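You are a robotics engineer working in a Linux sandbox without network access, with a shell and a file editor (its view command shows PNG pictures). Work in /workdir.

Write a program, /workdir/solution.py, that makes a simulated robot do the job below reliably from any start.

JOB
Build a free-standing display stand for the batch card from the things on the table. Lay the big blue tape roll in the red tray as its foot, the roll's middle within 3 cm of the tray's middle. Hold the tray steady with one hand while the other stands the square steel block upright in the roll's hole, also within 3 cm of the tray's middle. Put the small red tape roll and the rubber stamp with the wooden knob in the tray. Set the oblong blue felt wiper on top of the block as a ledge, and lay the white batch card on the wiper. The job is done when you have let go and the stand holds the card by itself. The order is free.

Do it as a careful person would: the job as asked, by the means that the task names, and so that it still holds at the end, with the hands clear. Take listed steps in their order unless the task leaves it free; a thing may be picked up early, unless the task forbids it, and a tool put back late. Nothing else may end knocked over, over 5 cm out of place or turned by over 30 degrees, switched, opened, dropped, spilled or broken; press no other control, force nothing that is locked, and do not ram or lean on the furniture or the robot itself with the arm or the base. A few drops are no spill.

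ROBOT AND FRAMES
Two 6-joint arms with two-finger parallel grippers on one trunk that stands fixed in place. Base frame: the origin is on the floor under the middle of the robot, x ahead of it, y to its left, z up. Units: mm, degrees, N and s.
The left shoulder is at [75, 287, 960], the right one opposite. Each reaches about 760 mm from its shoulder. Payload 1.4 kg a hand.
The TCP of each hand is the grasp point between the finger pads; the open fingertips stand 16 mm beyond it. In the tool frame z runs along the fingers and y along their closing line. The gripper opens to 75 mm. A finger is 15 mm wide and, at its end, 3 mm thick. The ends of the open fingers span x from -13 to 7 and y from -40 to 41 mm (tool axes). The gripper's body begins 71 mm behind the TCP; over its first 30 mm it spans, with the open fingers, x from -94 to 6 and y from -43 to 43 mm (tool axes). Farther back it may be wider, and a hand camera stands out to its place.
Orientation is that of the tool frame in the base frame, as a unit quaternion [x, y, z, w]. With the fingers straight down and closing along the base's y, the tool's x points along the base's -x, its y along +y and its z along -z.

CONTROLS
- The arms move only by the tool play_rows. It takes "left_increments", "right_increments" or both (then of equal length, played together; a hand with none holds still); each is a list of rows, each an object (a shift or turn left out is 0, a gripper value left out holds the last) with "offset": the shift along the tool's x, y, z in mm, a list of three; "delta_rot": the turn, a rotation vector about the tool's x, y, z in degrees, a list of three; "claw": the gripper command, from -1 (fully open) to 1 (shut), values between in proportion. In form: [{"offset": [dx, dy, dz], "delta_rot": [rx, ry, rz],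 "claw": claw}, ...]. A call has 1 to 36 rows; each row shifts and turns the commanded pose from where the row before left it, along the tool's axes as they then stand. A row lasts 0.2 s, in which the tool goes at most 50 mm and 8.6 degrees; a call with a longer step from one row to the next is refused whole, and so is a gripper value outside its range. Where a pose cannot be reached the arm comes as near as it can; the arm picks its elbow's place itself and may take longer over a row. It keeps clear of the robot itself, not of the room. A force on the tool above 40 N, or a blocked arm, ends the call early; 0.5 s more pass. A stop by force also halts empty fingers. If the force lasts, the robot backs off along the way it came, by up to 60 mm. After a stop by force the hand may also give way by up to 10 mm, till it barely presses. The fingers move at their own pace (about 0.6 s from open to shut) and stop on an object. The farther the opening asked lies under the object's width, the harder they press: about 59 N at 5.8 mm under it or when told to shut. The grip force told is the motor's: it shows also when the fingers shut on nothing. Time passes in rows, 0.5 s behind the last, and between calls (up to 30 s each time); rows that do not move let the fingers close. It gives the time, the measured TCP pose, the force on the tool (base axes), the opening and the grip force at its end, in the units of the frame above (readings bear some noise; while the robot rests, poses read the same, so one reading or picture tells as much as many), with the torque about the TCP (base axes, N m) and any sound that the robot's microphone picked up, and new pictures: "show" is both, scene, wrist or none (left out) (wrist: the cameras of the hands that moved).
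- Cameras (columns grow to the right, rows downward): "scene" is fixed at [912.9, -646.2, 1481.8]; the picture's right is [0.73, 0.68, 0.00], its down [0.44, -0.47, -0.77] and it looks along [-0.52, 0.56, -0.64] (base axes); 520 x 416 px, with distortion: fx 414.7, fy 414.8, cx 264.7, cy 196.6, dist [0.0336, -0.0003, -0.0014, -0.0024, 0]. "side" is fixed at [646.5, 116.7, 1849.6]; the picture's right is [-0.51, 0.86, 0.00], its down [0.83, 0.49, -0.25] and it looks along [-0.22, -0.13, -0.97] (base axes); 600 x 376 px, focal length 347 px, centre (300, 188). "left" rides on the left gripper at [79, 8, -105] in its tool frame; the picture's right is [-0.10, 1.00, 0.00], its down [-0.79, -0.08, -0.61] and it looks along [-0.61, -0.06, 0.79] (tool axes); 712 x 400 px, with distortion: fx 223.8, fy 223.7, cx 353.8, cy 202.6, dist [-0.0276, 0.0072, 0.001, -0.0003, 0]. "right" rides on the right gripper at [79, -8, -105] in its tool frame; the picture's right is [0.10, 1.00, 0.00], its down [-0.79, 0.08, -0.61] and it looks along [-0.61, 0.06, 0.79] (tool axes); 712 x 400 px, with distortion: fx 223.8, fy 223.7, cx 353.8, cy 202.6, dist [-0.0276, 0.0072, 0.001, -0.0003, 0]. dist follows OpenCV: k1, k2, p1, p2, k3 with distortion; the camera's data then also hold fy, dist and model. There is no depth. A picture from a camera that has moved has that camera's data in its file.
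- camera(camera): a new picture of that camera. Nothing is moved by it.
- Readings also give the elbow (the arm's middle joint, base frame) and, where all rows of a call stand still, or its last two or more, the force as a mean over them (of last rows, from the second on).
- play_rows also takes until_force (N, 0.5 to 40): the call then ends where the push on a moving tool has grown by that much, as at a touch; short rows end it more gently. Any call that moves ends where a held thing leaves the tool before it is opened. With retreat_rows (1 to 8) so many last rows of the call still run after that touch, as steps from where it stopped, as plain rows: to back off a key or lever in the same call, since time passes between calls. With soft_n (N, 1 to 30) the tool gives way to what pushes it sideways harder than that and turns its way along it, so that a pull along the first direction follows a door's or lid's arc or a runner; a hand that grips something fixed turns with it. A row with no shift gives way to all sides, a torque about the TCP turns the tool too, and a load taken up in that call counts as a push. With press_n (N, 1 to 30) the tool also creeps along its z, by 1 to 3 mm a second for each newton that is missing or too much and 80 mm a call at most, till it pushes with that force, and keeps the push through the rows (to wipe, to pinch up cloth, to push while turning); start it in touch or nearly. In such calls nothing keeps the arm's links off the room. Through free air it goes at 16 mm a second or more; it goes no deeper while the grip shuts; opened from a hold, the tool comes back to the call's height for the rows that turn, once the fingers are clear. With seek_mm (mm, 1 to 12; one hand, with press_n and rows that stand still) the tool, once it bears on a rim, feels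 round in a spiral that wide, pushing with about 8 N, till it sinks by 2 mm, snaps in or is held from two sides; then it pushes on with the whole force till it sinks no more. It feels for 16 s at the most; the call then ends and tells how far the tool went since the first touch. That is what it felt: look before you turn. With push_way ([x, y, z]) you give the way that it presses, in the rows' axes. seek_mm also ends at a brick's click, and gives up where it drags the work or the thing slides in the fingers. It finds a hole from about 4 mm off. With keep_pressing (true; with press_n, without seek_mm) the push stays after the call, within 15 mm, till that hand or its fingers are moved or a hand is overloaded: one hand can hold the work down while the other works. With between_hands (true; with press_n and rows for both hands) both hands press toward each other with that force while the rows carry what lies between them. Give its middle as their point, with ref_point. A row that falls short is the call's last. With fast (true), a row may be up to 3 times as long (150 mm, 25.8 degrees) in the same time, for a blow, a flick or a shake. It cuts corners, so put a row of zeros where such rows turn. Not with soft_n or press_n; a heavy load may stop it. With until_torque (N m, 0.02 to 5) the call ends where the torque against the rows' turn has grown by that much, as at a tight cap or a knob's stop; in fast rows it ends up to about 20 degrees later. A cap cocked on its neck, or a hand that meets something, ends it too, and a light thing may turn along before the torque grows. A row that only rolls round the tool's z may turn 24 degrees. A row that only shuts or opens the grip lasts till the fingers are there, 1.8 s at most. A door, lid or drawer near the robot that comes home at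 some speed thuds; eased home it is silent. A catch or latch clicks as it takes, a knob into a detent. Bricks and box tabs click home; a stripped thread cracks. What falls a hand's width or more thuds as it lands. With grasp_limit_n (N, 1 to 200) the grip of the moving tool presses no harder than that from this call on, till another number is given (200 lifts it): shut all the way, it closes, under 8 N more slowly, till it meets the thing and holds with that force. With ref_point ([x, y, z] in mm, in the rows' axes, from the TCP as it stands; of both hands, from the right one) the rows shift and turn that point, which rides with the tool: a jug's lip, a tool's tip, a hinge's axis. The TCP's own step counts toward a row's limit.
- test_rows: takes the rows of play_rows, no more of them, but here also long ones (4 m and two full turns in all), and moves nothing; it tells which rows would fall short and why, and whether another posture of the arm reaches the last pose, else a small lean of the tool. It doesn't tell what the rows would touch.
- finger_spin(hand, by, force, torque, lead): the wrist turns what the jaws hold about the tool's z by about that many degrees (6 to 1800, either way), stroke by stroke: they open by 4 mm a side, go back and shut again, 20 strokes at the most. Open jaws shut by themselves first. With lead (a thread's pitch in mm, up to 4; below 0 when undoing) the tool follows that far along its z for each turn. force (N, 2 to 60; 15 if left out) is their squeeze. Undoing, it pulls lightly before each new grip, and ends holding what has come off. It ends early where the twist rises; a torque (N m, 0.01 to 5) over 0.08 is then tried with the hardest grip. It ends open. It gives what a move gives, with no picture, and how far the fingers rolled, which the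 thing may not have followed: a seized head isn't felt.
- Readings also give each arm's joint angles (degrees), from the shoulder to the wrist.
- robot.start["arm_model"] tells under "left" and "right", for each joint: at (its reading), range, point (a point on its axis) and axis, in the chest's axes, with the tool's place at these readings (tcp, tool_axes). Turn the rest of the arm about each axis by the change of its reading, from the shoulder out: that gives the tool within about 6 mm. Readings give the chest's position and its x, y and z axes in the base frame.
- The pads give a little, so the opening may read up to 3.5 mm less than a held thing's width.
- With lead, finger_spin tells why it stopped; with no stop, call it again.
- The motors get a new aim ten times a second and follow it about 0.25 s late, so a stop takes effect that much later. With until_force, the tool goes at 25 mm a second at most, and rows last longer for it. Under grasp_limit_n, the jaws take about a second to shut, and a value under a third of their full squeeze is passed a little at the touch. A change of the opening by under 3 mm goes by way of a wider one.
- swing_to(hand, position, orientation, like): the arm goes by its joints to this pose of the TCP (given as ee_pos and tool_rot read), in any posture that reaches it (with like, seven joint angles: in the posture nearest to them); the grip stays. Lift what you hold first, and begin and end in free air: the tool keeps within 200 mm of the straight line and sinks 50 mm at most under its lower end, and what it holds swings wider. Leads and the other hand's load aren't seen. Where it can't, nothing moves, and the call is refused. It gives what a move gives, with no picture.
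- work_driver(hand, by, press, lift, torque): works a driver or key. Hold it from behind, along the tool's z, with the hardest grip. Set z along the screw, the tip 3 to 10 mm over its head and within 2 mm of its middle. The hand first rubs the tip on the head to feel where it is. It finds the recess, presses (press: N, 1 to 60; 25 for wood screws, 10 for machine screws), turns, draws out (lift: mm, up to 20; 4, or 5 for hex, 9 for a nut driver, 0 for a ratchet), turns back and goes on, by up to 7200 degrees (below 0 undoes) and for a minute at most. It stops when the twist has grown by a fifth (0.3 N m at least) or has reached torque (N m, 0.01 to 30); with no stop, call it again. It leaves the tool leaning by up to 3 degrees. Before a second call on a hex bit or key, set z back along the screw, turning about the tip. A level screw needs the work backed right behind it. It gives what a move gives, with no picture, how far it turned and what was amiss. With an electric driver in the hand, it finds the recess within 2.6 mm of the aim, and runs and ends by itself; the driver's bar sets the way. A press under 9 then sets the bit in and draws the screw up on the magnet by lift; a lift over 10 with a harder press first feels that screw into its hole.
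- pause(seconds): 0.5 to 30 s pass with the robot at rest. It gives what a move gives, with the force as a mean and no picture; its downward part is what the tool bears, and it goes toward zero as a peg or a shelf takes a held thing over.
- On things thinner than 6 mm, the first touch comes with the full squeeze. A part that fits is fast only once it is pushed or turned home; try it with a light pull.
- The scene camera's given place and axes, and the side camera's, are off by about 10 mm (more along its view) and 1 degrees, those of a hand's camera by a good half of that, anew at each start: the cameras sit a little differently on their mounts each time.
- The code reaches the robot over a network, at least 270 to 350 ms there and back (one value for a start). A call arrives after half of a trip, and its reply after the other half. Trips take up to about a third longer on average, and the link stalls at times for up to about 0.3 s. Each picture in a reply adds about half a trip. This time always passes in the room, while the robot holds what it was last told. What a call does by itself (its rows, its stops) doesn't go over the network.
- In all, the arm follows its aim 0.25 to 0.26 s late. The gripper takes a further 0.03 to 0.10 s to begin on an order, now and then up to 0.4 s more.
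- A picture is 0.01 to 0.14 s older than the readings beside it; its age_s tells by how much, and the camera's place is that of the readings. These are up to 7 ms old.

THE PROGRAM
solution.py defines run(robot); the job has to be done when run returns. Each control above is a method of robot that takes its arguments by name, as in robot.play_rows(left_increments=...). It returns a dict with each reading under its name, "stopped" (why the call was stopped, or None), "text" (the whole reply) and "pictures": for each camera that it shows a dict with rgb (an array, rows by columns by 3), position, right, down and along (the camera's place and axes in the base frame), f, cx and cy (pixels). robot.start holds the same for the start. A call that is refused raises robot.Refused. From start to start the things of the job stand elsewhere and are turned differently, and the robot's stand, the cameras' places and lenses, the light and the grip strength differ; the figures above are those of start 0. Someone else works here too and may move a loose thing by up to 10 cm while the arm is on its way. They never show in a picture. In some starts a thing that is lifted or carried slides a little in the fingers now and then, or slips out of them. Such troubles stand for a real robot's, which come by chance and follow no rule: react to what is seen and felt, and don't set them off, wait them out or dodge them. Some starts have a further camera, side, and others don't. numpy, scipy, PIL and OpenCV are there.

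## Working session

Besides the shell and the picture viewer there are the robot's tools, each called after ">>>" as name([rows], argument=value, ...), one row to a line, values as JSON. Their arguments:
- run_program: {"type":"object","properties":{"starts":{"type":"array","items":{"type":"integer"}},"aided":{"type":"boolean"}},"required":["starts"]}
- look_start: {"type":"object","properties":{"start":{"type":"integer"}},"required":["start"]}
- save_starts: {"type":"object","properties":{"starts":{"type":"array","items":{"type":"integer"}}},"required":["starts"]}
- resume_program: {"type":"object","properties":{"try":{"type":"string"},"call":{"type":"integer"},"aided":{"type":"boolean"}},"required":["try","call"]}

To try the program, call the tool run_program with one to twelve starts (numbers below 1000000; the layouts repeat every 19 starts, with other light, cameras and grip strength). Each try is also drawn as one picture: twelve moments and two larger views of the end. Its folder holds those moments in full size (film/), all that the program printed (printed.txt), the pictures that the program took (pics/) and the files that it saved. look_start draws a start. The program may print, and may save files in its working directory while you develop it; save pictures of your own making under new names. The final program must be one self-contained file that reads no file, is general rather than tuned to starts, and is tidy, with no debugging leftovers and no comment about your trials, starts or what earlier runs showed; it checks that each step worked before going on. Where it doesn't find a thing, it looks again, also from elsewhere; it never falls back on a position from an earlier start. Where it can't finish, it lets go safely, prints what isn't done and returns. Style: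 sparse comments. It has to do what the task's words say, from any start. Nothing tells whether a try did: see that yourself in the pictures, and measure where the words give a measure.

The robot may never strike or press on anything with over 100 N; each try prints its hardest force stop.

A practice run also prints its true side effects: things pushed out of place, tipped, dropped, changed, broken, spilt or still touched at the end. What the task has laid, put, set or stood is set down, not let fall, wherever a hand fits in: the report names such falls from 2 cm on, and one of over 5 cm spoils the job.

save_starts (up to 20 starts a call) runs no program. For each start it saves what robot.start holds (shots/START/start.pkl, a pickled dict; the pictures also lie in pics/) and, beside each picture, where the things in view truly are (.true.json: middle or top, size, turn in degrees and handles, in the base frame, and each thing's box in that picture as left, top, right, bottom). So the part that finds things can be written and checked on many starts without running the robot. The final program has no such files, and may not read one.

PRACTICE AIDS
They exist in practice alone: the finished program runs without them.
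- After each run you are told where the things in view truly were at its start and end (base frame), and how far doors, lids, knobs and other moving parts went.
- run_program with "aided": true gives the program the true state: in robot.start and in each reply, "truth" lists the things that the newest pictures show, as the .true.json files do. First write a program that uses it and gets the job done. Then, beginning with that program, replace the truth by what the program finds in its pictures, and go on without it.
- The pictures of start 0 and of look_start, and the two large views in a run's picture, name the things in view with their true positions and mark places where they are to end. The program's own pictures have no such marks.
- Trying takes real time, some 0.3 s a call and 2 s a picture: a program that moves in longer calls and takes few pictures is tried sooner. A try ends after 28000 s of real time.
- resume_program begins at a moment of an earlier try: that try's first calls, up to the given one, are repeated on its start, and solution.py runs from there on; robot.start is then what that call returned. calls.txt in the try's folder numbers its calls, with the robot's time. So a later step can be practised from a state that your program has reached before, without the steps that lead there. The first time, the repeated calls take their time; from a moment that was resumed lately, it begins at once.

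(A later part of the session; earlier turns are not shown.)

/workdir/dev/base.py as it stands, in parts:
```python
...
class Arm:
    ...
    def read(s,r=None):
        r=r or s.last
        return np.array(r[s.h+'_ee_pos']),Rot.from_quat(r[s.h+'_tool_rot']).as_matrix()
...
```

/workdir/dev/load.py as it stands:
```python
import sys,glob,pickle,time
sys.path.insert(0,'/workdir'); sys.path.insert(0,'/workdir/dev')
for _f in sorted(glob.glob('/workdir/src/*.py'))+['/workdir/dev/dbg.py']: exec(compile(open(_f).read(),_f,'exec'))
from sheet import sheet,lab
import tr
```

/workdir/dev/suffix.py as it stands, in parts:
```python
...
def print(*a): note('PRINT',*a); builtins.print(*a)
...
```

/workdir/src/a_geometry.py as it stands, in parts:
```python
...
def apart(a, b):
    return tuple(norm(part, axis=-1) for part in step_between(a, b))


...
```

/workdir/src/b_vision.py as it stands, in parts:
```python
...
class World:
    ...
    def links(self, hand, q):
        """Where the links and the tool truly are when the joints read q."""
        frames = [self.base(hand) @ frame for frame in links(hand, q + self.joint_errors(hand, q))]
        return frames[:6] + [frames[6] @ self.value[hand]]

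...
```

```bash
cd /workdir && ls runs && cat tr.py && cat dev/sheet.py && time python dev/t2.py $(seq 0 18) 2>&1 | cut -c1-170
```

```text
003_start0
004_start0
004_start1
004_start2
004_start3
004_start4
004_start5
005_start0
006_start0
007_start0
007_start1
008_start0
009_start1
009_start4
009_start9
010_start4
import json,glob,pickle
def truth(s):
    T={}
    for f in glob.glob(f'/workdir/shots/{s}/pics/*.true.json'):
        for t in json.load(open(f))['things']:
            T[t['name']]=t
    return T
def start(s): return pickle.load(open(f'/workdir/shots/{s}/start.pkl','rb'))
import sys,pickle,cv2,numpy as np
def sheet(ims,n,out='v/a.png'):
    h=max(i.shape[0] for i in ims); w=max(i.shape[1] for i in ims)
    ims=[np.pad(i,((0,h-i.shape[0]),(0,w-i.shape[1]),(0,0))) for i in ims]
    while len(ims)%n: ims.append(ims[0]*0)
    cv2.imwrite(out,np.vstack([np.hstack(ims[i:i+n]) for i in range(0,len(ims),n)]))
def lab(im,t):
    im=np.ascontiguousarray(im); cv2.putText(im,str(t),(4,16),0,.5,(0,255,255),1); return im
0
  blue roll   0.1 tilt 30 [ 10.  52.  74.  25.   5. -10.] r0.0 a0.0 -> [36. 63. 51. 36.  1. -1.] r0.0 a0.0 [ 0. -0.] 0.2s
  block       2.0 tilt 50 [-10.  34. 103.  -7.   6.  -5.] r0.0 a1.4 -> [-32.  42.  88.   1.  12. -10.] r0.0 a0.0 [0. 0.] 0.1s
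  hold        0.0 tilt 20 [17. 52. 66. 43. -3.  8.] [163. -31.]
  red roll    0.2 tilt 30 [ 7. 63. 51. 37. -8. 15.] r0.0 a0.0 -> [-25.  39.  95.  16.   6. -11.] r0.0 a0.0 [-96. -39.] 0.1s
  stamp       0.0 tilt 20 [-20.  36.  89.  35.  -0.   1.] r0.0 a0.0 -> [23. 55. 54. 51. -2.  4.] r0.0 a0.0 [108. -26.] 0.1s
  wiper       1.6 tilt 40 [ -12.   34.  103.   52.   39. -103.] r1.3 a0.0 -> [32. 48. 60. 33.  1. -1.] r0.0 a0.0 [ 0. -0.] 0.1s
  card        2.4 tilt 71 [ 33.  43. 121.  -5. -69. -23.] r0.9 a0.0 -> [ -9.  49. 114. -73. -47. -90.] r1.1 a0.0 [ 0. -0.] 0.1s
1
  blue roll   0.2 tilt 35 [-2. 62. 55. 28. -1.  1.] r0.0 a0.0 -> [27. 51. 76. 18.  4. -5.] r0.0 a0.0 [-0.  0.] 0.1s
  block       0.4 tilt 40 [ -0.  55.  59.  32.  22. -29.] r0.2 a0.0 -> [-33.  42.  83.  15.   1.  -1.] r0.0 a0.0 [-0. -0.] 0.1s
  hold        0.0 tilt 20 [15. 56. 58. 47. -7. 20.] [-163.  -59.]
  red roll    2.9 tilt 50 [10. 72. 45. 14. -3.  3.] r0.0 a1.3 -> [-46.  52.  83.  -3.  15. -13.] r0.1 a1.1 [-108.   13.] 0.2s
  stamp       0.1 tilt 35 [-15.  39.  88.  18.  -0.   0.] r0.0 a0.0 -> [42. 57. 54. 34.  1. -1.] r0.0 a0.0 [96. 39.] 0.1s
  wiper       0.1 tilt 30 [  5.  31. 107.  13.  -7.  11.] r0.0 a0.0 -> [33. 49. 53. 48.  1. -1.] r0.0 a0.0 [-0. -0.] 0.1s
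  card        2.5 tilt 71 [ 29.  48. 111. -10. -68. -33.] r0.8 a0.0 -> [ -9.  49. 114. -73. -56. -90.] r1.3 a0.0 [0. 0.] 0.1s
2
  blue roll   0.1 tilt 30 [ 5. 48. 80. 22.  0. -1.] r0.0 a0.0 -> [29. 63. 51. 36. -4.  6.] r0.0 a0.0 [0. 0.] 0.2s
  block       0.4 tilt 40 [-11.  59.  52.  33.  18. -23.] r0.1 a0.0 -> [-29.  46.  76.  18.   1.  -1.] r0.0 a0.0 [ 0. -0.] 0.1s
  hold        0.3 tilt 35 [ 27.  29. 111.   6.  -5.   8.] [-122.  -98.]
  red roll    0.0 tilt 20 [-1. 55. 64. 41.  1. -2.] r0.0 a0.0 -> [-34.  44.  84.  32.   0.  -1.] r0.0 a0.0 [-96.  39.] 0.1s
  stamp       0.0 tilt 20 [-8. 42. 78. 40. -0.  1.] r0.0 a0.0 -> [32. 41. 78. 40.  2. -5.] r0.0 a0.0 [-108.  -39.] 0.1s
  wiper       1.2 tilt 40 [  3.  38.  95.  45.  40. -87.] r1.0 a0.0 -> [33. 48. 58. 33. -1.  1.] r0.0 a0.0 [ 0. -0.] 0.1s
  card        2.4 tilt 71 [ 33.  43. 121.  -5. -69. -23.] r0.9 a0.0 -> [ -7.  49. 114. -73. -50. -90.] r1.1 a0.0 [0. 0.] 0.1s
3
  blue roll   0.0 tilt 20 [-7. 51. 72. 37. -0.  1.] r0.0 a0.0 -> [38. 44. 83. 32.  0. -0.] r0.0 a0.0 [0. 0.] 0.2s
  block       6.8 tilt 55 [-20.  44.  89.  -7.  15. -11.] r0.0 a5.9 -> [-45.  33. 107. -13.  19. -14.] r0.1 a0.0 [ 0. -0.] 0.1s
  hold        0.5 tilt 25 [18. 58. 55. 43. -6. 14.] [118. -98.]
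  red roll    0.0 tilt 20 [-1. 45. 83. 32.  1. -4.] r0.0 a0.0 -> [-45.  36.  98.  26.  -1.   2.] r0.0 a0.0 [-96.  39.] 0.1s
  stamp       0.0 tilt 20 [-24.  50.  65.  46.  -0.   1.] r0.0 a0.0 -> [ 35.  19. 114.  27.  -1.   2.] r0.0 a0.0 [-108.  -39.] 0.1s
  wiper       0.5 tilt 20 [-12.  19. 122.  32.  18. -67.] r0.5 a0.0 -> [32. 39. 68. 53.  0. -1.] r0.0 a0.0 [ 0. -0.] 0.1s
  card        2.6 tilt 71 [ 21.  37. 138. -22. -69. -29.] r0.8 a0.0 -> [-15.  47. 119. -76. -61. -90.] r1.4 a0.0 [-0. -0.] 0.1s
4
  blue roll   0.0 tilt 20 [ 1. 45. 84. 32.  0. -1.] r0.0 a0.0 -> [43. 58. 58. 44. -0.  0.] r0.0 a0.0 [ 0. -0.] 0.2s
  block       0.0 tilt 20 [-2. 39. 82. 40. -5. 15.] r0.0 a0.0 -> [-33.  46.  69.  45.   0.  -1.] r0.0 a0.0 [ 0. -0.] 0.1s
  hold        0.3 tilt 40 [ 51.  21. 126.  -6.  11. -13.] [163.  63.]
  red roll    0.0 tilt 20 [12. 41. 90. 29.  1. -3.] r0.0 a0.0 -> [-32.  27. 113.  20.   0.  -0.] r0.0 a0.0 [108. -26.] 0.2s
  stamp       0.0 tilt 25 [-24.  19. 116.  20.   1.  -2.] r0.0 a0.0 -> [28. 57. 50. 47.  0. -0.] r0.0 a0.0 [-96.  39.] 0.1s
  wiper       0.1 tilt 30 [  1.  11. 136.   4.  -8.  13.] r0.0 a0.0 -> [38. 42. 65. 43. -0.  0.] r0.0 a0.0 [ 0. -0.] 0.1s
  card        3.0 tilt 71 [ 38.  39. 127.   5. -71.  -9.] r0.9 a0.0 -> [ -5.  46. 121. -77. -66. -90.] r1.6 a0.0 [-0. -0.] 0.1s
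5
  blue roll   0.3 tilt 35 [ -6.  55.  69.  24.  14. -21.] r0.1 a0.0 -> [ 25.  64.  50.  34. -16.  24.] r0.1 a0.0 [ 0. -0.] 0.1s
  block       0.6 tilt 45 [-14.  39.  90.  10.  22. -24.] r0.1 a0.0 -> [-31.  63.  47.  25.   2.  -2.] r0.1 a0.0 [ 0. -0.] 0.1s
  hold        0.0 tilt 20 [13. 57. 57. 47. -5. 15.] [-163.   31.]
  red roll    0.0 tilt 25 [ 5. 40. 94. 21. -1.  3.] r0.0 a0.0 -> [-24.  63.  50.  43.   0.  -0.] r0.0 a0.0 [96. 39.] 0.2s
  stamp       0.0 tilt 25 [-22.  46.  72.  37.  -0.   0.] r0.0 a0.0 -> [18. 55. 54. 45. -0.  1.] r0.0 a0.0 [-108.   26.] 0.1s
  wiper       1.4 tilt 45 [  9.  40.  94.  44. -45.  86.] r1.0 a0.0 -> [26. 52. 55. 28.  1. -1.] r0.0 a0.0 [ 0. -0.] 0.1s
  card        2.1 tilt 71 [ 26.  41. 132. -30. -66. -40.] r0.8 a0.0 -> [-19.  50. 112. -71. -18. -90.] r0.8 a0.0 [ 0. -0.] 0.1s
6
  blue roll   0.0 tilt 20 [-8. 52. 71. 38.  1. -2.] r0.0 a0.0 -> [26. 37. 97. 27. -0.  1.] r0.0 a0.0 [0. 0.] 0.2s
  block       0.4 tilt 40 [-25.  36.  93.  15. -20.  26.] r0.1 a0.0 -> [-48.  58.  54.  28.   2.  -2.] r0.0 a0.0 [ 0. -0.] 0.1s
  hold        0.2 tilt 30 [ -2.  13. 131.   9.  13. -24.] [-122.  -98.]
  red roll    0.0 tilt 25 [ 0. 37. 98. 20. -0.  0.] r0.0 a0.0 -> [-56.  58.  59.  38.   5. -10.] r0.0 a0.0 [-96.  39.] 0.1s
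  stamp       0.0 tilt 20 [-25.  29. 100.  31.   0.  -1.] r0.0 a0.0 -> [ 11.  13. 121.  26.   1.  -4.] r0.0 a0.0 [-108.  -39.] 0.1s
  wiper       0.0 tilt 20 [-11.  18. 123.  19.  -3.   8.] r0.0 a0.0 -> [20. 29. 83. 47.  0. -0.] r0.0 a0.0 [ 0. -0.] 0.1s
  card        2.2 tilt 71 [ 21.  38. 149. -52. -62. -49.] r0.8 a0.0 -> [-31.  49. 113. -72. -33. -90.] r0.9 a0.0 [0. 0.] 0.1s
7
  blue roll   0.0 tilt 20 [-11.  49.  76.  35.  -0.   0.] r0.0 a0.0 -> [13. 45. 83. 33. -1.  2.] r0.0 a0.0 [ 0. -0.] 0.2s
  block       0.4 tilt 45 [-36.  30. 107.  -1.  11. -11.] r0.0 a0.0 -> [-44.  62.  49.  24.   0.  -0.] r0.0 a0.0 [ 0. -0.] 0.1s
  hold        0.2 tilt 35 [  7.  10. 138.  -3.  -0.   1.] [-122.  -98.]
  red roll    0.9 tilt 40 [  2.  54.  71.  21. -24.  32.] r0.2 a0.0 -> [-58.  66.  48.  31.  21. -27.] r0.1 a0.3 [-96. -39.] 0.1s
  stamp       0.0 tilt 20 [-30.  27. 102.  30.   1.  -2.] r0.0 a0.0 -> [ 27.  23. 108.  29.  -0.   1.] r0.0 a0.0 [-108.   39.] 0.1s
  wiper       0.1 tilt 20 [ -9.  15. 128.  19.   8. -24.] r0.1 a0.0 -> [18. 40. 67. 54. -1.  2.] r0.0 a0.0 [ 0. -0.] 0.1s
  card        2.1 tilt 71 [ 21.  37. 138. -22. -69. -29.] r0.8 a0.0 -> [-32.  50. 110. -70. -26. -90.] r0.9 a0.0 [ 0. -0.] 0.1s
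8
  blue roll   0.0 tilt 20 [-5. 58. 59. 43.  1. -2.] r0.0 a0.0 -> [30. 58. 58. 44. -0.  0.] r0.0 a0.0 [-0. -0.] 0.1s
  block       0.4 tilt 40 [ -7.  49.  70.  25. -20.  25.] r0.1 a0.0 -> [-37.  56.  57.  27.  -2.   2.] r0.0 a0.0 [-0. -0.] 0.1s
  hold        0.5 tilt 40 [ 29.  18. 129.   1.  25. -34.] [163.  63.]
  red roll    0.0 tilt 20 [13. 53. 68. 39.  1. -2.] r0.0 a0.0 -> [-40.  49.  74.  37.  -0.   0.] r0.0 a0.0 [108. -13.] 0.1s
  stamp       0.1 tilt 30 [-20.  16. 121.  13.  -2.   4.] r0.0 a0.0 -> [16. 59. 49. 42.  2. -4.] r0.1 a0.0 [-96.  39.] 0.1s
  wiper       0.1 tilt 30 [ -2.  20. 124.   7.   7. -13.] r0.0 a0.0 -> [25. 42. 65. 43. -0.  0.] r0.0 a0.0 [-0.  0.] 0.1s
  card        2.3 tilt 71 [ 26.  41. 132. -30. -66. -40.] r0.8 a0.0 -> [-21.  48. 115. -73. -33. -90.] r1.0 a0.0 [-0. -0.] 0.1s
9
  blue roll   0.1 tilt 30 [-7. 52. 73. 25. -2.  4.] r0.0 a0.0 -> [21. 61. 54. 36. -9. 16.] r0.0 a0.0 [0. 0.] 0.2s
  block       0.7 tilt 50 [ -3.  29. 112.  -8.  19. -17.] r0.1 a0.0 -> [-35.  61.  54.  16.   5.  -4.] r0.0 a0.0 [-0. -0.] 0.1s
  hold        0.0 tilt 20 [ 8. 60. 50. 50. -4. 11.] [-163.    1.]
  red roll    0.5 tilt 40 [ 8. 67. 48. 25.  2. -3.] r0.0 a0.0 -> [-32.  60.  60.  32.  29. -41.] r0.3 a0.0 [108.  26.] 0.1s
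  stamp       0.0 tilt 20 [-28.  35.  91.  35.  -1.   4.] r0.0 a0.0 -> [15. 51. 61. 48.  1. -2.] r0.0 a0.0 [-108.   39.] 0.1s
  wiper       0.5 tilt 40 [-11.  19. 129.   2.  28. -39.] r0.3 a0.0 -> [24. 49. 58. 34. -1.  1.] r0.0 a0.0 [-0. -0.] 0.1s
  card        2.1 tilt 71 [ 26.  41. 132. -30. -66. -40.] r0.8 a0.0 -> [-25.  50. 111. -71. -12. -90.] r0.8 a0.0 [-0. -0.] 0.1s
10
  blue roll   0.0 tilt 20 [-17.  43.  87.  30.  -1.   1.] r0.0 a0.0 -> [19. 56. 61. 42.  0. -0.] r0.0 a0.0 [-0.  0.] 0.2s
  block       0.5 tilt 40 [-27.  32.  99.  18.  27. -37.] r0.2 a0.0 -> [-38.  60.  51.  30.  -2.   2.] r0.0 a0.0 [ 0. -0.] 0.1s
  hold        0.0 tilt 20 [ 5. 47. 74. 39.  3. -8.] [-163.   31.]
  red roll    0.4 tilt 35 [  4.  65.  49.  39. -23.  37.] r0.2 a0.0 -> [-28.  54.  70.  23. -10.  15.] r0.0 a0.0 [ 96. -39.] 0.1s
  stamp       0.0 tilt 20 [-40.  30.  99.  32.   2.  -5.] r0.0 a0.0 -> [12. 49. 66. 46.  1. -2.] r0.0 a0.0 [-108.   13.] 0.1s
  wiper       0.6 tilt 25 [-15.  18. 123.  32.  24. -73.] r0.6 a0.0 -> [24. 47. 56. 53.  0. -0.] r0.0 a0.0 [0. 0.] 0.1s
  card        2.2 tilt 71 [ 21.  38. 149. -52. -62. -49.] r0.8 a0.0 -> [-23.  50. 112. -71. -32. -90.] r0.9 a0.0 [0. 0.] 0.1s
11
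  blue roll   0.0 tilt 20 [-7. 61. 53. 46. -0.  1.] r0.0 a0.0 -> [38. 63. 49. 49.  2. -5.] r0.0 a0.0 [ 0. -0.] 0.1s
  block     100.0 tilt 50 [ -4.  77.  21.  42. -33.  33.] r210.0 a205.9 -> [-33.  36.  99.  -5.   1.  -1.] r0.0 a0.4 [-0. -0.] 0.0s
  hold        0.3 tilt 35 [ 29.  21. 123.   2.  -8.  12.] [122.  98.]
  red roll    0.0 tilt 25 [11. 60. 56. 39. -1.  3.] r0.0 a0.0 -> [-37.  36. 100.  20.  -4.   8.] r0.0 a0.0 [ 96. -39.] 0.1s
  stamp       0.0 tilt 20 [-18.  27. 103.  30.  -0.   1.] r0.0 a0.0 -> [34. 33. 93. 34.  0. -0.] r0.0 a0.0 [108.  39.] 0.1s
  wiper       0.8 tilt 30 [  5.  41.  88.  46.  30. -79.] r0.7 a0.0 -> [34. 48. 55. 47.  0. -0.] r0.0 a0.0 [-0. -0.] 0.1s
  card        2.5 tilt 71 [ 26.  41. 132. -30. -66. -40.] r0.8 a0.0 -> [ -8.  48. 115. -74. -57. -90.] r1.3 a0.0 [-0. -0.] 0.1s
12
  blue roll   0.5 tilt 40 [-11.  68.  46.  29.  14. -17.] r0.1 a0.0 -> [  8.  54.  72.  20.  21. -27.] r0.1 a0.0 [0. 0.] 0.1s
  block       1.7 tilt 55 [-19.  56.  67.   2.   8.  -6.] r0.0 a0.1 -> [-41.  69.  40.  16.   7.  -5.] r0.8 a0.0 [ 0. -0.] 0.1s
  hold        0.5 tilt 45 [ 16.  18. 133. -14. -17.  18.] [-123.  -98.]
  red roll    0.9 tilt 45 [-5. 70. 45. 21. -7.  7.] r0.0 a0.0 -> [-52.  66.  50.  24.  23. -26.] r0.1 a0.3 [-96. -39.] 0.1s
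  stamp       0.0 tilt 20 [-33.  44.  74.  42.  -1.   3.] r0.0 a0.0 -> [27. 41. 79. 40. -2.  4.] r0.0 a0.0 [-108.   39.] 0.1s
  wiper       0.9 tilt 30 [-11.  52.  67.  60.  30. -87.] r0.9 a0.0 -> [17. 48. 55. 47.  0. -0.] r0.0 a0.0 [-0. -0.] 0.1s
  card        2.0 tilt 71 [ 16.  47. 116. -20. -66. -40.] r0.8 a0.0 -> [-36.  53. 104. -67.  -1. -90.] r0.8 a0.0 [ 0. -0.] 0.1s
13
  blue roll   0.0 tilt 20 [-4. 54. 65. 40. -0.  0.] r0.0 a0.0 -> [21. 59. 56. 45.  0. -0.] r0.0 a0.0 [0. 0.] 0.2s
  block       0.3 tilt 40 [-8. 42. 84. 15.  5. -6.] r0.0 a0.0 -> [-37.  55.  59.  26.  -1.   2.] r0.0 a0.0 [0. 0.] 0.1s
  hold        0.4 tilt 40 [ 25.  16. 132.  -6. -15.  19.] [123.  98.]
  red roll    0.0 tilt 25 [17. 63. 51. 42. -2.  3.] r0.0 a0.0 -> [-43.  46.  81.  29.   6. -13.] r0.0 a0.0 [108. -26.] 0.1s
  stamp       0.3 tilt 40 [-15.  35.  97.   8.  -1.   1.] r0.0 a0.0 -> [ 21.  59.  53.  30. -13.  16.] r0.0 a0.0 [-96.  39.] 0.1s
  wiper       0.1 tilt 30 [ 14.  23. 119.   9.  -7.  13.] r0.0 a0.0 -> [26. 43. 63. 44.  0. -0.] r0.0 a0.0 [0. 0.] 0.1s
  card        2.3 tilt 71 [ 33.  43. 121.  -5. -69. -23.] r0.9 a0.0 -> [-19.  50. 111. -71. -39. -90.] r1.0 a0.0 [0. 0.] 0.1s
14
  blue roll   0.7 tilt 45 [-5. 51. 82.  2.  1. -1.] r0.0 a0.0 -> [ 30.  67.  48.  28. -27.  31.] r0.2 a0.1 [ 0. -0.] 0.1s
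  block       0.5 tilt 45 [ -1.  45.  81.  11. -14.  14.] r0.0 a0.0 -> [-27.  62.  49.  25.   1.  -1.] r0.0 a0.0 [-0. -0.] 0.1s
  hold        0.2 tilt 25 [ 19.  55.  61.  42. -12.  26.] [163. -32.]
  red roll   39.2 tilt 55 [10. 73. 45.  7. -2.  2.] r0.0 a22.9 -> [-37.  65.  61.  -1.   6.  -4.] r0.0 a15.6 [108. -13.] 0.2s
  stamp       1.1 tilt 55 [-22.  19. 135. -29.  -1.   1.] r0.0 a0.0 -> [37. 66. 49. 10.  2. -2.] r0.0 a0.0 [-96. -52.] 0.1s
  wiper       1.0 tilt 50 [ 11.  25. 128. -18. -25.  23.] r0.1 a0.0 -> [28. 57. 47. 25.  1. -1.] r0.3 a0.0 [-0. -0.] 0.1s
  card        2.1 tilt 71 [ 29.  48. 111. -10. -68. -33.] r0.8 a0.0 -> [-15.  50. 112. -72. -19. -90.] r0.8 a0.0 [ 0. -0.] 0.1s
15
  blue roll   0.0 tilt 20 [ 7. 47. 79. 34. -2.  4.] r0.0 a0.0 -> [33. 49. 75. 36.  0. -0.] r0.0 a0.0 [0. 0.] 0.2s
  block       0.2 tilt 35 [-7. 33. 96. 16. -7. 10.] r0.0 a0.0 -> [-39.  52.  62.  31.  -1.   2.] r0.0 a0.0 [-0.  0.] 0.1s
  hold        0.4 tilt 40 [ 29.  10. 140.  -6. -20.  25.] [-123.  -98.]
  red roll    0.0 tilt 20 [ 18.  35. 101.  24.  -0.   0.] r0.0 a0.0 -> [-43.  45.  83.  33.  -3.   9.] r0.0 a0.0 [-96.  39.] 0.2s
  stamp       0.0 tilt 20 [-12.  38.  85.  37.   1.  -3.] r0.0 a0.0 -> [ 30.  23. 108.  29.  -1.   2.] r0.0 a0.0 [-108.  -39.] 0.1s
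  wiper       0.2 tilt 20 [  6.  18. 123.  24. -13.  41.] r0.2 a0.0 -> [27. 45. 58. 57.  0. -1.] r0.0 a0.0 [0. 0.] 0.1s
  card        2.4 tilt 71 [ 37.  47. 111.  39. -70.  17.] r0.9 a0.0 -> [-20.  48. 116. -74. -46. -90.] r1.1 a0.0 [-0. -0.] 0.1s
16
  blue roll   1.0 tilt 45 [ -5.  45.  92.   2.  21. -23.] r0.1 a0.0 -> [ 32.  68.  46.  36.  35. -44.] r0.4 a0.1 [0. 0.] 0.1s
  block       0.5 tilt 40 [ -2.  62.  47.  36. -19.  24.] r0.3 a0.0 -> [-23.  45.  77.  18.  -1.   1.] r0.0 a0.0 [-0. -0.] 0.1s
  hold        0.6 tilt 40 [ 36.  37.  98.  17.  30. -42.] [-163.  -63.]
  red roll    0.1 tilt 35 [ 9. 64. 52. 29. -3.  5.] r0.0 a0.0 -> [-31.  37. 101.   7.  -2.   3.] r0.0 a0.0 [-96. -39.] 0.1s
  stamp       0.1 tilt 35 [-20.  37.  91.  17.   2.  -2.] r0.0 a0.0 -> [45. 56. 56. 33.  0. -0.] r0.0 a0.0 [-108.   39.] 0.1s
  wiper       1.5 tilt 50 [-11.  39.  98.  34.  49. -78.] r1.0 a0.0 -> [36. 53. 55. 22.  0. -0.] r0.0 a0.0 [ 0. -0.] 0.1s
  card        2.5 tilt 71 [ 29.  48. 111. -10. -68. -33.] r0.8 a0.0 -> [ -1.  49. 113. -72. -52. -90.] r1.2 a0.0 [0. 0.] 0.1s
17
  blue roll   0.0 tilt 20 [-6. 60. 54. 45. -1.  2.] r0.0 a0.0 -> [16. 57. 60. 43.  1. -2.] r0.0 a0.0 [-0. -0.] 0.1s
  block       0.4 tilt 45 [-18.  49.  74.  14.  12. -13.] r0.0 a0.0 -> [-39.  60.  51.  23.  -2.   2.] r0.0 a0.0 [-0. -0.] 0.1s
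  hold        0.3 tilt 35 [ 15.  17. 129.  -0.  -7.  10.] [-122.  -98.]
  red roll    0.2 tilt 35 [ 1. 62. 56. 27.  2. -3.] r0.0 a0.0 -> [-51.  63.  53.  32.  13. -20.] r0.1 a0.0 [-96. -39.] 0.1s
  stamp       0.0 tilt 25 [-25.  56.  53.  45.  -1.   2.] r0.0 a0.0 -> [31. 30. 98. 27.  1. -2.] r0.0 a0.0 [-108.   39.] 0.1s
  wiper       0.2 tilt 25 [ -9.  25. 114.  23.  17. -42.] r0.2 a0.0 -> [21. 47. 55. 53.  1. -1.] r0.0 a0.0 [-0. -0.] 0.1s
  card        2.1 tilt 71 [ 18.  41. 128. -23. -67. -36.] r0.8 a0.0 -> [-27.  49. 112. -72. -24. -90.] r0.9 a0.0 [-0. -0.] 0.1s
18
  blue roll   0.1 tilt 30 [-5. 56. 65. 29.  1. -2.] r0.0 a0.0 -> [22. 64. 48. 38. -6. 11.] r0.0 a0.0 [-0. -0.] 0.1s
  block       0.6 tilt 45 [-11.  51.  69.  21.  24. -27.] r0.2 a0.0 -> [-32.  60.  52.  23.   2.  -2.] r0.0 a0.0 [-0. -0.] 0.1s
  hold        0.9 tilt 55 [ 35.  30. 124. -27.  17. -12.] [-163.  -63.]
  red roll    0.0 tilt 25 [ 9. 59. 57. 38.  1. -2.] r0.0 a0.0 -> [-34.  51.  72.  32.  -0.   1.] r0.0 a0.0 [-108.  -26.] 0.1s
  stamp       0.3 tilt 40 [-14.  56.  59.  25.   1.  -1.] r0.0 a0.0 -> [16. 60. 51. 29. -1.  1.] r0.0 a0.0 [ 96. -39.] 0.1s
  wiper       0.5 tilt 40 [ 10.  26. 118.   4. -26.  35.] r0.2 a0.0 -> [26. 51. 54. 35. -1.  1.] r0.0 a0.0 [-0. -0.] 0.1s
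  card        2.1 tilt 71 [ 22.  46. 121. -29. -64. -46.] r0.8 a0.0 -> [-19.  50. 110. -70. -25. -90.] r0.9 a0.0 [-0. -0.] 0.1s
real	0m15.199s
user	0m14.959s
sys	0m0.245s
```

View /workdir/start0/pics/000_scene.png

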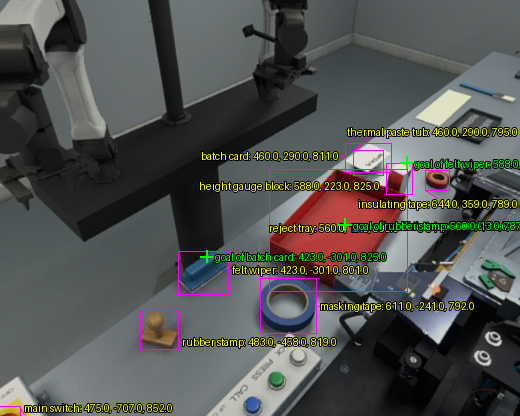

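```bash
cd /workdir && tail -40 solution.py; for d in 009_start4 009_start9; do echo $d; grep -n -E "^#|ODD" runs/$d/log.txt | tail -42 | cut -c1-260; done
```

```text
        if show: note('  ..',k,show(s,a,r),'%.1fs'%(time.process_time()-t))
        return r
    setattr(cls,k,f)
for _k in [k for k,v in vars(Job).items() if callable(v) and k not in('__init__','look','travel','sees','rests','close_in','in_place','holds','unfinished')]: _wrap(Job,_k)
_wrap(Job,'close_in',lambda s,a,r:np.r_[step_between(a[2](),s.world.frame(a[0]))])
_wrap(Planner,'best',lambda s,a,r:(a[2],round(r[1],1),'tilt %.0f'%np.degrees(np.arccos(-a[0][r[0]][2,2])),s.world.joints_for(s.hand,a[0][r[0]]).round().tolist()))
_wrap(Planner,'route',lambda s,a,r:((r[0]-a[0])[1:3].round().tolist(),(r[1]-r[2])[1:3].round().tolist()))
def run(robot):
    global _J
    _J=Job(_Rob(robot))
    try: _J.run()
    except Exception: note(traceback.format_exc()); raise
    finally:
        pickle.dump(_REC,open('rec.pkl','wb')); note('END cpu',time.process_time())
        for h in SIDE: note(h,'offsets',_J.world.value[h+' offsets'],'give',_J.world.value[h+' give'].round(2).tolist(),'fr',_J.arms[h].friction.round(2).tolist())
_send=Arm.send
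def _s(a,rows,*x,**k):
    if a.world.load[a.hand]>5 and rows[0]: rows=[r for r in rows if r]
    return _send(a,rows,*x,**k)
Arm.send=_s
def _exp(s):
    w=s.world; s.survey(); a=s.arms['left']
    c,b,af,e=Planner(w,'left').transfer('block'); s.grasp('left','block',b); w.put('block',inv(af),3*IN_HAND,'left'); a.held='block'
    def T(tag,f):
        note('TEST',tag); bl=''
        try: f()
        except Trouble as t: bl=str(t)[22:42]
        r=_REC[-1]; q=r['aim'] if bl else r['q']
        note('RES',tag,bl,'dist %.0f %.1f'%apart(links('left',r['cmd'])[6],links('left',q)[6]))
        if bl: a.through(joints_for('left',station('left',480,300,1020,0,54)),20)
    T('bear',lambda:a.bear(11.2)); T('lift',lambda:a.move(shift(z=40)@w.links('left',a.aim)[6],10)); T('up',lambda:a.through(a.aim+[0,-22,10,8,0,0],20))
    T('go',lambda:a.through(joints_for('left',station('left',480,300,1020,0,54)),20))
    for k in range(3):
        r=s.robot.pause(seconds=.5+k); note('RES pause',r['stopped'],r['left_ee_pos'],links('left',w.joints['left'])[6][:3,3])
    for n in (1,1,1,1,1,2,2,2,3,3,3,4,5,8): T('still %d'%n,lambda:a.send([{}]*n))
    for v in (.5,-.5,1,-1,2,-2,3,-3,5,-5):
        T('slow %s'%v,lambda:a.follow(joints_for('left',shift(z=v*np.arange(1,11))@links('left',a.aim)[6])))
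    for t in (40,42,44,46,48):
        T('go',lambda:a.through(joints_for('left',station('left',480,300,1020,0,t)),20)); T('still %d'%t,lambda:a.send([{}]*10))
Job.run=_exp
009_start4
381:#213 t535.4 left 7 rows pos [ 416.  398. 1023.] q [ 18.   5.  91.  56. -12.  24.] lag [0.12, 0.21, -0.12, 0.25, 0.21, 0.01] mm [ 0.7 -1.3  1. ] F [ -5.  -1. -14.] gap 40.0
382:  ODD #213 play_rows None ['stops so far: 6, the hardest at 40 N']
385:#214 t539.3 left 15 rows pos [ 457.  286. 1009.] q [-2. 16. 80. 61.  0. -3.] lag [-0.17, 0.51, -0.34, 0.95, 0.35, 0.02] mm [2.3 0.1 2.4] F [ -4.   2. -14.] gap 40.0
386:  ODD #214 play_rows None ['stops so far: 6, the hardest at 40 N']
389:#215 t541.9 left 9 rows pos [ 452.  272. 1000.] q [-4. 14. 84. 58.  1. -5.] lag [0.03, -0.4, 0.48, 0.62, -0.15, 0.36] mm [ 4.7 -0.4  0.6] F [ 7.  1. -8.] gap 40.0
390:  ODD #215 play_rows None ['stops so far: 6, the hardest at 40 N']
393:#216 t544.6 left 9 rows pos [ 446.  262. 1014.] q [-6. 13. 83. 60.  2. -7.] lag [-0.05, -0.18, -0.2, 1.0, 0.03, -0.05] mm [ 3.6 -0.1 -1.2] F [  1.   1. -14.] gap 40.0
394:  ODD #216 play_rows None ['stops so far: 6, the hardest at 40 N']
397:#217 t546.9 left 7 rows pos [ 445.  262. 1011.] q [-6. 12. 86. 58.  2. -7.] lag [0.08, -0.22, -0.13, 1.05, -0.03, 0.27] mm [ 4. -1. -1.] F [  5.   1. -10.] gap 40.0
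398:  ODD #217 play_rows None ['stops so far: 6, the hardest at 40 N']
401:#218 t549.1 left 7 rows pos [ 446.  262. 1013.] q [-6. 12. 85. 58.  2. -7.] lag [0.04, 0.02, -0.3, 0.78, -0.02, 0.04] mm [ 2.1 -0.5 -0.7] F [ -0.   0. -14.] gap 40.0
402:  ODD #218 play_rows None ['stops so far: 6, the hardest at 40 N']
405:#219 t553.0 left 15 rows pos [ 528.  160. 1010.] q [-17.  30.  64.  55.   3.  -7.] lag [-0.01, 0.35, -0.08, 0.97, 0.1, -0.01] mm [ 3.1 -1.2  3.9] F [ -6.   2. -14.] gap 40.0
406:  ODD #219 play_rows None ['stops so far: 6, the hardest at 40 N']
409:#220 t555.7 left 9 rows pos [ 525.  150. 1030.] q [-18.  30.  59.  58.   3.  -8.] lag [-0.13, -0.03, 0.38, 0.49, 0.13, 0.23] mm [ 3.1 -0.5  2.8] F [ -6.   3. -14.] gap 40.0
410:  ODD #220 play_rows None ['stops so far: 6, the hardest at 40 N']
413:#221 t558.1 left 8 rows pos [ 534.  151. 1053.] q [-18.  33.  48.  65.   3.  -7.] lag [0.12, 0.22, 0.29, 0.46, 0.1, -0.06] mm [ 1.6 -1.8  4.3] F [ -6.   1. -15.] gap 40.0
414:  ODD #221 play_rows None ['stops so far: 6, the hardest at 40 N']
417:#222 t560.4 left 7 rows pos [ 536.  146. 1056.] q [-18.  34.  47.  65.   3.  -8.] lag [-0.15, 0.12, 0.0, 0.5, -0.02, 0.05] mm [2.1 0.7 1.9] F [  0.   2. -10.] gap 40.0
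418:  ODD #222 play_rows None ['stops so far: 6, the hardest at 40 N']
421:#223 t562.8 left 7 rows pos [ 536.  146. 1061.] q [-18.  34.  45.  66.   3.  -8.] lag [-0.09, -0.37, 1.05, -0.18, -0.01, 0.11] mm [ 2.2 -0.   2.7] F [ -3.   1. -13.] gap 40.0
422:  ODD #223 play_rows None ['stops so far: 6, the hardest at 40 N']
425:#224 t568.9 left 26 rows pos [ 491.  418. 1005.] q [17. 20. 78. 51. -7. 11.] lag [0.15, -0.7, 0.63, 0.39, 0.11, -0.18] mm [ 4.5 -0.  -0.9] F [ 8.  1. -8.] gap 40.0
426:  ODD #224 play_rows None ['stops so far: 6, the hardest at 40 N']
429:#225 t571.5 left 9 rows pos [ 492.  401. 1012.] q [14. 19. 78. 52. -5.  9.] lag [0.04, -0.56, -0.07, 0.67, -0.12, -0.01] mm [ 2.9  0.8 -3.5] F [  7.   2. -10.] gap 40.0
430:  ODD #225 play_rows None ['stops so far: 6, the hardest at 40 N']
433:#226 t574.2 left 9 rows pos [484. 402. 992.] q [15. 17. 85. 46. -6. 10.] lag [0.19, -0.44, 0.14, 0.54, -0.02, 0.24] mm [ 3.2 -0.7 -1.5] F [ 7.  1. -9.] gap 40.0
434:  ODD #226 play_rows None ['stops so far: 6, the hardest at 40 N']
437:#227 t576.5 left 7 rows pos [484. 406. 994.] q [15. 17. 85. 47. -6. 10.] lag [0.05, -0.1, -0.44, 0.72, 0.15, 0.27] mm [ 1.4 -0.7 -2.2] F [  2.  -2. -13.] gap 40.0
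438:  ODD #227 play_rows None ['stops so far: 6, the hardest at 40 N']
441:#228 t578.8 left 7 rows pos [485. 405. 996.] q [15. 17. 85. 47. -6. 10.] lag [-0.0, -0.17, 0.15, 0.41, -0.05, 0.01] mm [2.2 0.8 0.3] F [ -1.  -0. -14.] gap 40.0
442:  ODD #228 play_rows None ['stops so far: 6, the hardest at 40 N']
445:#229 t582.9 left 16 rows pos [ 499.  261. 1022.] q [ -7.  16.  81.  50.  11. -21.] lag [0.02, -0.22, 0.13, 0.43, 0.27, -0.13] mm [ 2.2 -1.2 -0.1] F [ -0.   1. -14.] gap 40.0
446:  ODD #229 play_rows None ['stops so far: 6, the hardest at 40 N']
449:#230 t585.5 left 9 rows pos [ 504.  255. 1006.] q [ -8.  16.  85.  45.  12. -22.] lag [0.05, 0.41, -0.1, 0.5, -0.08, 0.32] mm [ 1.3 -0.6  3.3] F [ 2.  0. -8.] gap 40.0
450:  ODD #230 play_rows None ['stops so far: 6, the hardest at 40 N']
453:#231 t588.2 left 9 rows pos [504. 266. 987.] q [ -6.  16.  90.  40.  10. -20.] lag [-0.01, -0.66, 0.32, 0.27, 0.24, 0.18] mm [ 2.6 -1.  -2.4] F [ 7. -2. -8.] gap 40.0
454:  ODD #231 play_rows None ['stops so far: 6, the hardest at 40 N']
457:#232 t590.5 left 7 rows pos [506. 261. 992.] q [ -7.  16.  88.  41.  11. -21.] lag [-0.21, 0.1, 0.12, 0.3, 0.21, 0.2] mm [1.7 0.6 2. ] F [ -6.   2. -13.] gap 40.0
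458:  ODD #232 play_rows None ['stops so far: 6, the hardest at 40 N']
461:#233 t592.8 left 7 rows pos [507. 263. 991.] q [ -7.  16.  89.  40.  11. -21.] lag [-0.06, -0.25, 0.0, 0.61, -0.07, 0.09] mm [ 2.5  0.4 -0.8] F [ 7. -1. -8.] gap 40.0
462:  ODD #233 play_rows None ['stops so far: 6, the hardest at 40 N']
009_start9
287:#190 t459.1 left 23 rows pos [ 497.  301. 1011.] q [ 0. 30. 59. 71.  0.  0.] lag [-0.1, 0.41, -0.37, -0.44, 0.0, -0.4] mm [-3.3  1.1  0.8] F [ -7.   0. -15.] gap 39.9
290:#191 t461.6 left 8 rows pos [499. 301. 988.] q [-0. 30. 64. 66.  0. -0.] lag [0.0, -0.42, 0.27, -0.55, -0.2, 0.0] mm [-1.2  0.6 -2.1] F [ 8. -1. -8.] gap 39.9
293:#192 t465.8 left 17 rows pos [ 463.  376. 1001.] q [  8.  14.  87.  51.  10. -13.] lag [-0.12, -0.83, 0.8, -0.81, -0.13, -0.01] mm [ 0.1  1.3 -2.1] F [ 6.  1. -8.] gap 39.9
296:#193 t468.2 left 8 rows pos [448. 389. 991.] q [ 10.  11.  92.  49.   9. -11.] lag [-0.15, -0.5, 0.35, -0.73, -0.11, -0.22] mm [-1.6  1.3 -2.2] F [ 6.  0. -8.] gap 39.9
299:#194 t470.6 left 8 rows pos [434. 374. 988.] q [  8.   8.  95.  49.  10. -12.] lag [-0.1, -0.48, 0.25, -0.5, 0.01, -0.26] mm [-1.   0.7 -2.2] F [ 5.  1. -9.] gap 39.9
302:#195 t472.8 left 7 rows pos [433. 371. 989.] q [  8.   9.  94.  50.  11. -13.] lag [-0.11, 0.27, -0.5, -0.36, -0.22, -0.23] mm [-3.9  1.1 -1.4] F [ -5.   0. -14.] gap 39.9
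305:#196 t475.0 left 7 rows pos [432. 371. 989.] q [  8.   9.  95.  51.  11. -13.] lag [-0.08, -0.19, 0.7, -0.67, -0.12, -0.16] mm [-0.   1.   1.9] F [ 5.  1. -9.] gap 39.9
308:#197 t478.4 left 13 rows pos [ 499.  442. 1010.] q [16. 24. 71. 54.  7. -7.] lag [0.06, 0.1, 0.05, -0.83, -0.33, -0.38] mm [-3.4 -0.2 -0.1] F [ -5.  -2. -13.] gap 39.9
311:#198 t481.1 left 9 rows pos [ 481.  434. 1002.] q [16. 20. 79. 52.  7. -7.] lag [-0.07, -0.43, 0.3, -0.53, -0.15, -0.21] mm [-1.1  0.9 -2.1] F [ 7.  2. -8.] gap 39.9
314:#199 t483.5 left 8 rows pos [ 494.  447. 1002.] q [17. 24. 72. 54.  7. -6.] lag [0.08, 0.02, 0.15, -0.78, -0.3, -0.19] mm [-2.7 -0.4  0.1] F [ -6.  -2. -14.] gap 39.9
317:#200 t485.7 left 7 rows pos [ 489.  453. 1003.] q [18. 24. 72. 55.  7. -4.] lag [-0.1, 0.08, -0.08, -0.66, -0.21, -0.4] mm [-3.5  0.7 -0.7] F [ -6.  -3. -14.] gap 39.9
320:#201 t487.9 left 7 rows pos [ 487.  451. 1000.] q [17. 24. 72. 55.  7. -5.] lag [-0.1, -0.17, -0.2, -0.2, -0.1, -0.25] mm [-1.7  0.8 -2.6] F [ 5.  2. -8.] gap 39.9
323:#202 t493.5 left 24 rows pos [ 542.  209. 1006.] q [-12.  33.  58.  59.   4.  -4.] lag [-0.1, 0.35, -0.04, -0.92, 0.11, -0.56] mm [-3.9  1.8  1.3] F [ -6.   2. -13.] gap 39.9
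326:#203 t496.0 left 8 rows pos [ 557.  220. 1003.] q [-10.  37.  52.  61.   4.  -2.] lag [-0.13, 0.27, -0.01, -0.52, -0.25, -0.13] mm [-2.   2.4  1.5] F [ -8.   1. -15.] gap 39.9
329:#204 t498.4 left 8 rows pos [570. 233. 996.] q [-9. 41. 48. 62.  3. -1.] lag [-0.1, 0.2, 0.28, -0.83, -0.26, -0.2] mm [-2.4  2.2  2.2] F [-10.   0. -15.] gap 39.9
332:#205 t500.6 left 7 rows pos [572. 237. 996.] q [-8. 42. 45. 64.  3.  0.] lag [-0.12, 0.05, 0.52, -0.99, 0.16, -0.39] mm [-2.4  1.3  2. ] F [ -8.   1. -15.] gap 39.9
335:#206 t502.8 left 7 rows pos [571. 237. 996.] q [-8. 42. 45. 65.  3.  0.] lag [-0.02, 0.75, -0.92, -0.23, 0.06, -0.2] mm [-3.9  0.7  1.1] F [ -9.   1. -16.] gap 39.9
338:#207 t507.4 left 19 rows pos [ 401.  176. 1003.] q [-22.  18.  77.  74.  13. -42.] lag [-0.14, -0.07, -0.36, -0.38, -0.08, -0.14] mm [-2.3  2.2 -2.2] F [  3.  -0. -10.] gap 39.9
341:#208 t509.8 left 8 rows pos [ 416.  190. 1003.] q [-19.  20.  74.  74.  13. -39.] lag [-0.2, 0.23, -0.05, -0.4, -0.21, -0.2] mm [-1.4  2.6  1.2] F [ -6.   1. -13.] gap 39.9
344:#209 t512.4 left 9 rows pos [ 433.  190. 1010.] q [-18.  25.  66.  78.  13. -38.] lag [-0.07, 0.34, -0.2, -0.27, -0.03, -0.38] mm [-1.9  1.5  1.3] F [ -7.   2. -14.] gap 39.9
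347:#210 t514.6 left 7 rows pos [ 435.  188. 1013.] q [-18.  26.  64.  80.  13. -38.] lag [-0.04, 0.57, -0.5, -0.34, 0.03, -0.14] mm [-3.4  1.4  1.4] F [ -6.   3. -14.] gap 39.9
350:#211 t516.9 left 7 rows pos [ 431.  188. 1011.] q [-18.  26.  64.  80.  13. -39.] lag [-0.23, 0.0, -0.3, -0.41, 0.08, -0.23] mm [-2.3  2.3 -1.4] F [ 5. -1. -8.] gap 39.9
353:#212 t523.3 left 28 rows pos [ 455.  265. 1000.] q [-4. 15. 84. 58. -9. 24.] lag [-0.04, -0.46, 0.22, -0.47, -0.46, -0.2] mm [-0.6  1.8 -2.4] F [ 5. -0. -9.] gap 39.9
356:#213 t525.9 left 9 rows pos [472. 262. 998.] q [-4. 19. 79. 60. -9. 24.] lag [-0.32, 0.03, 0.14, -0.79, 0.1, -0.27] mm [-2.5  2.4  0.2] F [ -6.   1. -14.] gap 39.9
359:#214 t528.5 left 9 rows pos [451. 264. 996.] q [-4. 15. 84. 59. -9. 23.] lag [-0.25, -0.35, 0.09, -0.28, -0.1, -0.03] mm [-0.4  2.1 -2.1] F [ 7.  0. -8.] gap 39.9
362:#215 t530.7 left 7 rows pos [446. 265. 998.] q [-4. 14. 85. 60. -9. 23.] lag [-0.25, -0.33, 0.06, -0.36, -0.24, -0.14] mm [-0.8  2.6 -2.1] F [ 6.  0. -8.] gap 39.9
365:#216 t533.0 left 7 rows pos [444. 267. 997.] q [-4. 14. 85. 60. -9. 24.] lag [-0.06, -0.1, 0.65, -1.02, -0.15, -0.17] mm [-1.6  1.1  1.9] F [  1.   0. -10.] gap 39.9
368:#217 t535.8 left 10 rows pos [ 487.  267. 1013.] q [-4. 30. 59. 74. -4. 17.] lag [-0.35, 0.3, -0.19, -0.43, 0.1, -0.56] mm [-2.3  2.9  1. ] F [ -7.   1. -14.] gap 39.9
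371:#218 t538.4 left 9 rows pos [ 469.  268. 1002.] q [-5. 25. 68. 70. -4. 17.] lag [-0.26, -0.76, 0.67, -0.75, -0.15, -0.43] mm [ 0.   2.6 -2.3] F [ 8.  1. -7.] gap 39.9
374:#219 t540.8 left 8 rows pos [461. 286. 991.] q [-2. 23. 73. 67. -4. 19.] lag [-0.08, -0.54, 0.19, -0.24, -0.41, -0.28] mm [ 0.2  1.9 -2.8] F [ 5. -1. -9.] gap 39.9
377:#220 t543.0 left 7 rows pos [460. 288. 999.] q [-2. 24. 71. 69. -4. 20.] lag [-0.2, 0.02, 0.17, -0.49, 0.0, -0.5] mm [-1.3  1.8  0.7] F [ -6.   0. -14.] gap 39.9
380:#221 t545.2 left 7 rows pos [457. 287. 999.] q [-2. 23. 71. 70. -4. 20.] lag [-0.13, -0.35, 0.44, -0.81, 0.07, -0.12] mm [-1.6  0.8 -0.6] F [ 6. -0. -8.] gap 39.9
383:#222 t548.5 left 12 rows pos [ 503.  243. 1000.] q [-8. 26. 68. 61. -0.  5.] lag [-0.21, 0.24, 0.4, -0.63, 0.03, -0.37] mm [-1.1  2.   3.3] F [ -5.   1. -12.] gap 39.9
386:#223 t550.9 left 8 rows pos [489. 235. 987.] q [-9. 24. 75. 58.  0.  4.] lag [-0.29, -0.66, 0.6, -0.88, 0.14, -0.33] mm [-0.7  2.2 -2.4] F [ 8. -0. -7.] gap 39.9
389:#224 t553.3 left 8 rows pos [498. 232. 973.] q [-9. 26. 74. 56.  1.  3.] lag [-0.08, 0.31, -0.23, -0.79, -0.28, 0.05] mm [-4.   2.   0.4] F [ -6.   1. -13.] gap 39.9
392:#225 t555.5 left 7 rows pos [497. 240. 972.] q [-8. 26. 74. 57.  0.  4.] lag [-0.29, -0.44, 0.18, -0.13, 0.11, -0.25] mm [ 0.6  2.  -2.4] F [ 6. -2. -8.] gap 39.9
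395:#226 t557.7 left 7 rows pos [496. 239. 974.] q [-8. 26. 73. 58.  0.  4.] lag [-0.12, 0.23, -0.11, -0.52, 0.03, -0.29] mm [-2.5  1.4  0.6] F [ -5.   1. -13.] gap 39.9
398:#227 t562.7 left 21 rows pos [ 408.  427. 1009.] q [20. 10. 88. 59. -0.  6.] lag [-0.17, -0.6, 0.15, -0.48, -0.31, -0.47] mm [-1.6  1.9 -3.4] F [ 5.  2. -9.] gap 39.9
401:#228 t565.4 left 9 rows pos [400. 422. 991.] q [19.  8. 94. 55.  0.  6.] lag [-0.2, -0.67, 0.61, -0.66, -0.21, -0.14] mm [-0.6  1.9 -1.3] F [ 6.  2. -9.] gap 39.9
404:#229 t567.8 left 8 rows pos [394. 435. 977.] q [21.  8. 97. 53. -1.  8.] lag [-0.23, -0.1, 0.47, -0.71, -0.17, -0.41] mm [-1.6  1.8  1.3] F [ 3.  0. -9.] gap 39.9
407:#230 t570.0 left 7 rows pos [389. 437. 981.] q [22.  8. 96. 55. -1.  8.] lag [-0.11, -0.51, 0.38, -0.77, -0.11, -0.33] mm [-1.7  0.7 -1.6] F [  0.  -0. -14.] gap 39.9
410:#231 t572.2 left 7 rows pos [386. 437. 982.] q [22.  8. 96. 55. -1.  9.] lag [0.03, 0.18, -0.39, -0.19, -0.09, -0.19] mm [-2.3 -0.7 -1.1] F [ -4.  -2. -14.] gap 39.9
```

```bash
cd /workdir && cat > dev/t5.py <<'E'
exec(open('/workdir/dev/load.py').read())
import re
for d in sys.argv[1:]:
    R=pickle.load(open(f'runs/{d}/rec.pkl','rb')); L=open(f'runs/{d}/log.txt').read()
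    B={int(m[0]):m[1] for m in re.findall(r'ODD #(\d+) play_rows (?!None)(.*)',L)}
    rows=[]
    for r in R:
        if r['load']>5:
            q=r['aim']; e=q-r['cmd']; rows.append((r['n'] in B,r['n'],*e[1:5],*apart(links('left',r['cmd'])[6],links('left',q)[6]),*q[1:4],*links('left',q)[6][:3,3]))
    rows=np.array(rows); print(d,len(rows))
    for x in rows[rows[:,0]>0]: print('  B',x[1:],B[int(x[1])][:60])
    ok=rows[rows[:,0]==0]
    if len(ok):
      for x in ok[np.argsort(-ok[:,4])[:5]]: print('   ',x[1:])
      print('   max',np.abs(ok[:,2:8]).max(0))
E
python dev/t5.py 007_start0 007_start1 008_start0 009_start1 009_start4 009_start9 010_start4 | cut -c1-200; grep -h "ODD" runs/010_start4/log.txt | head -3 | cut -c1-500
```

```text
007_start0 1
  B [ 34.    3.5   3.5  10.6  -0.4 105.3  17.6  34.7 103.2  -8.7 591.4 220.8 850.2] stopped in row 16 (left hand): the arm was blocked; the comm
007_start1 9
    [ 42.    3.4   2.1   6.9  -0.5  73.7  12.5  43.7  73.9  25.  527.2  -5.5 873. ]
    [ 38.    3.1   2.8   6.9   0.1  75.   12.9  43.1  67.4  32.9 529.8  -2.9 903.8]
    [ 37.    3.1   2.8   6.9   0.1  75.   12.9  43.1  67.4  32.9 529.8  -2.9 903.8]
    [ 40.    4.7   2.2   6.9  -0.4  85.1  13.9  42.2  70.7  29.4 527.7  -5.3 898.2]
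    [ 43.    3.3   2.4   6.8  -0.3  74.   12.4  44.1  75.4  22.9 527.4  -4.8 863.4]
   max [  5.3   4.8   6.9   1.1 101.4  14.6]
008_start0 31
  B [ 27.    3.5   3.2  10.5  -0.3 101.9  17.2  34.3 103.3  -8.  589.4 221.9 851.1] stopped in row 6 (left hand): the arm was blocked; the comma
  B [ 29.    4.8   3.5   9.7  -0.5 109.3  18.   26.   93.7   9.1 592.1 222.8 943.6] stopped in row 20 (left hand): the arm was blocked; the comm
    [ 26.    3.    2.9   9.5  -0.2  90.8  15.4  34.3 103.3  -8.  589.4 221.9 851.1]
    [ 25.    2.7   2.7   8.6  -0.2  81.5  13.9  34.3 103.3  -8.  589.4 221.9 851.1]
    [ 19.    2.7   2.7   8.6  -0.2  81.5  13.9  34.3 103.3  -8.  589.4 221.9 851.1]
    [ 24.    2.3   2.4   7.7  -0.1  72.2  12.3  34.3 103.3  -8.  589.4 221.9 851.1]
    [ 38.    3.6   2.4   7.4  -0.7  77.3  13.5  30.3  96.5  15.8 551.1 229.  872.3]
   max [ 4.7  5.8  9.5  0.7 90.8 15.4]
009_start1 0
  ODD #16 play_rows stopped in row 16 (left hand): the arm was blocked; the commanded pose is now the measured one ['stops so far: 1', 'stopped in row 16 (left hand): the arm was blocked; the commanded pose is now the measured one']
  ODD #17 swing_to None ['stops so far: 1']
  ODD #18 play_rows stopped in row 9 (left hand): the arm was blocked; the commanded pose is now the measured one ['stops so far: 2', 'stopped in row 9 (left hand): the arm was blocked; the commanded pose is now the measured one']Traceback (most recent call last):
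  File "/workdir/dev/t5.py", line 11, in <module>
    for x in rows[rows[:,0]>0]: print('  B',x[1:],B[int(x[1])][:60])
                  ~~~~^^^^^
IndexError: too many indices for array: array is 1-dimensional, but 2 were indexed
```

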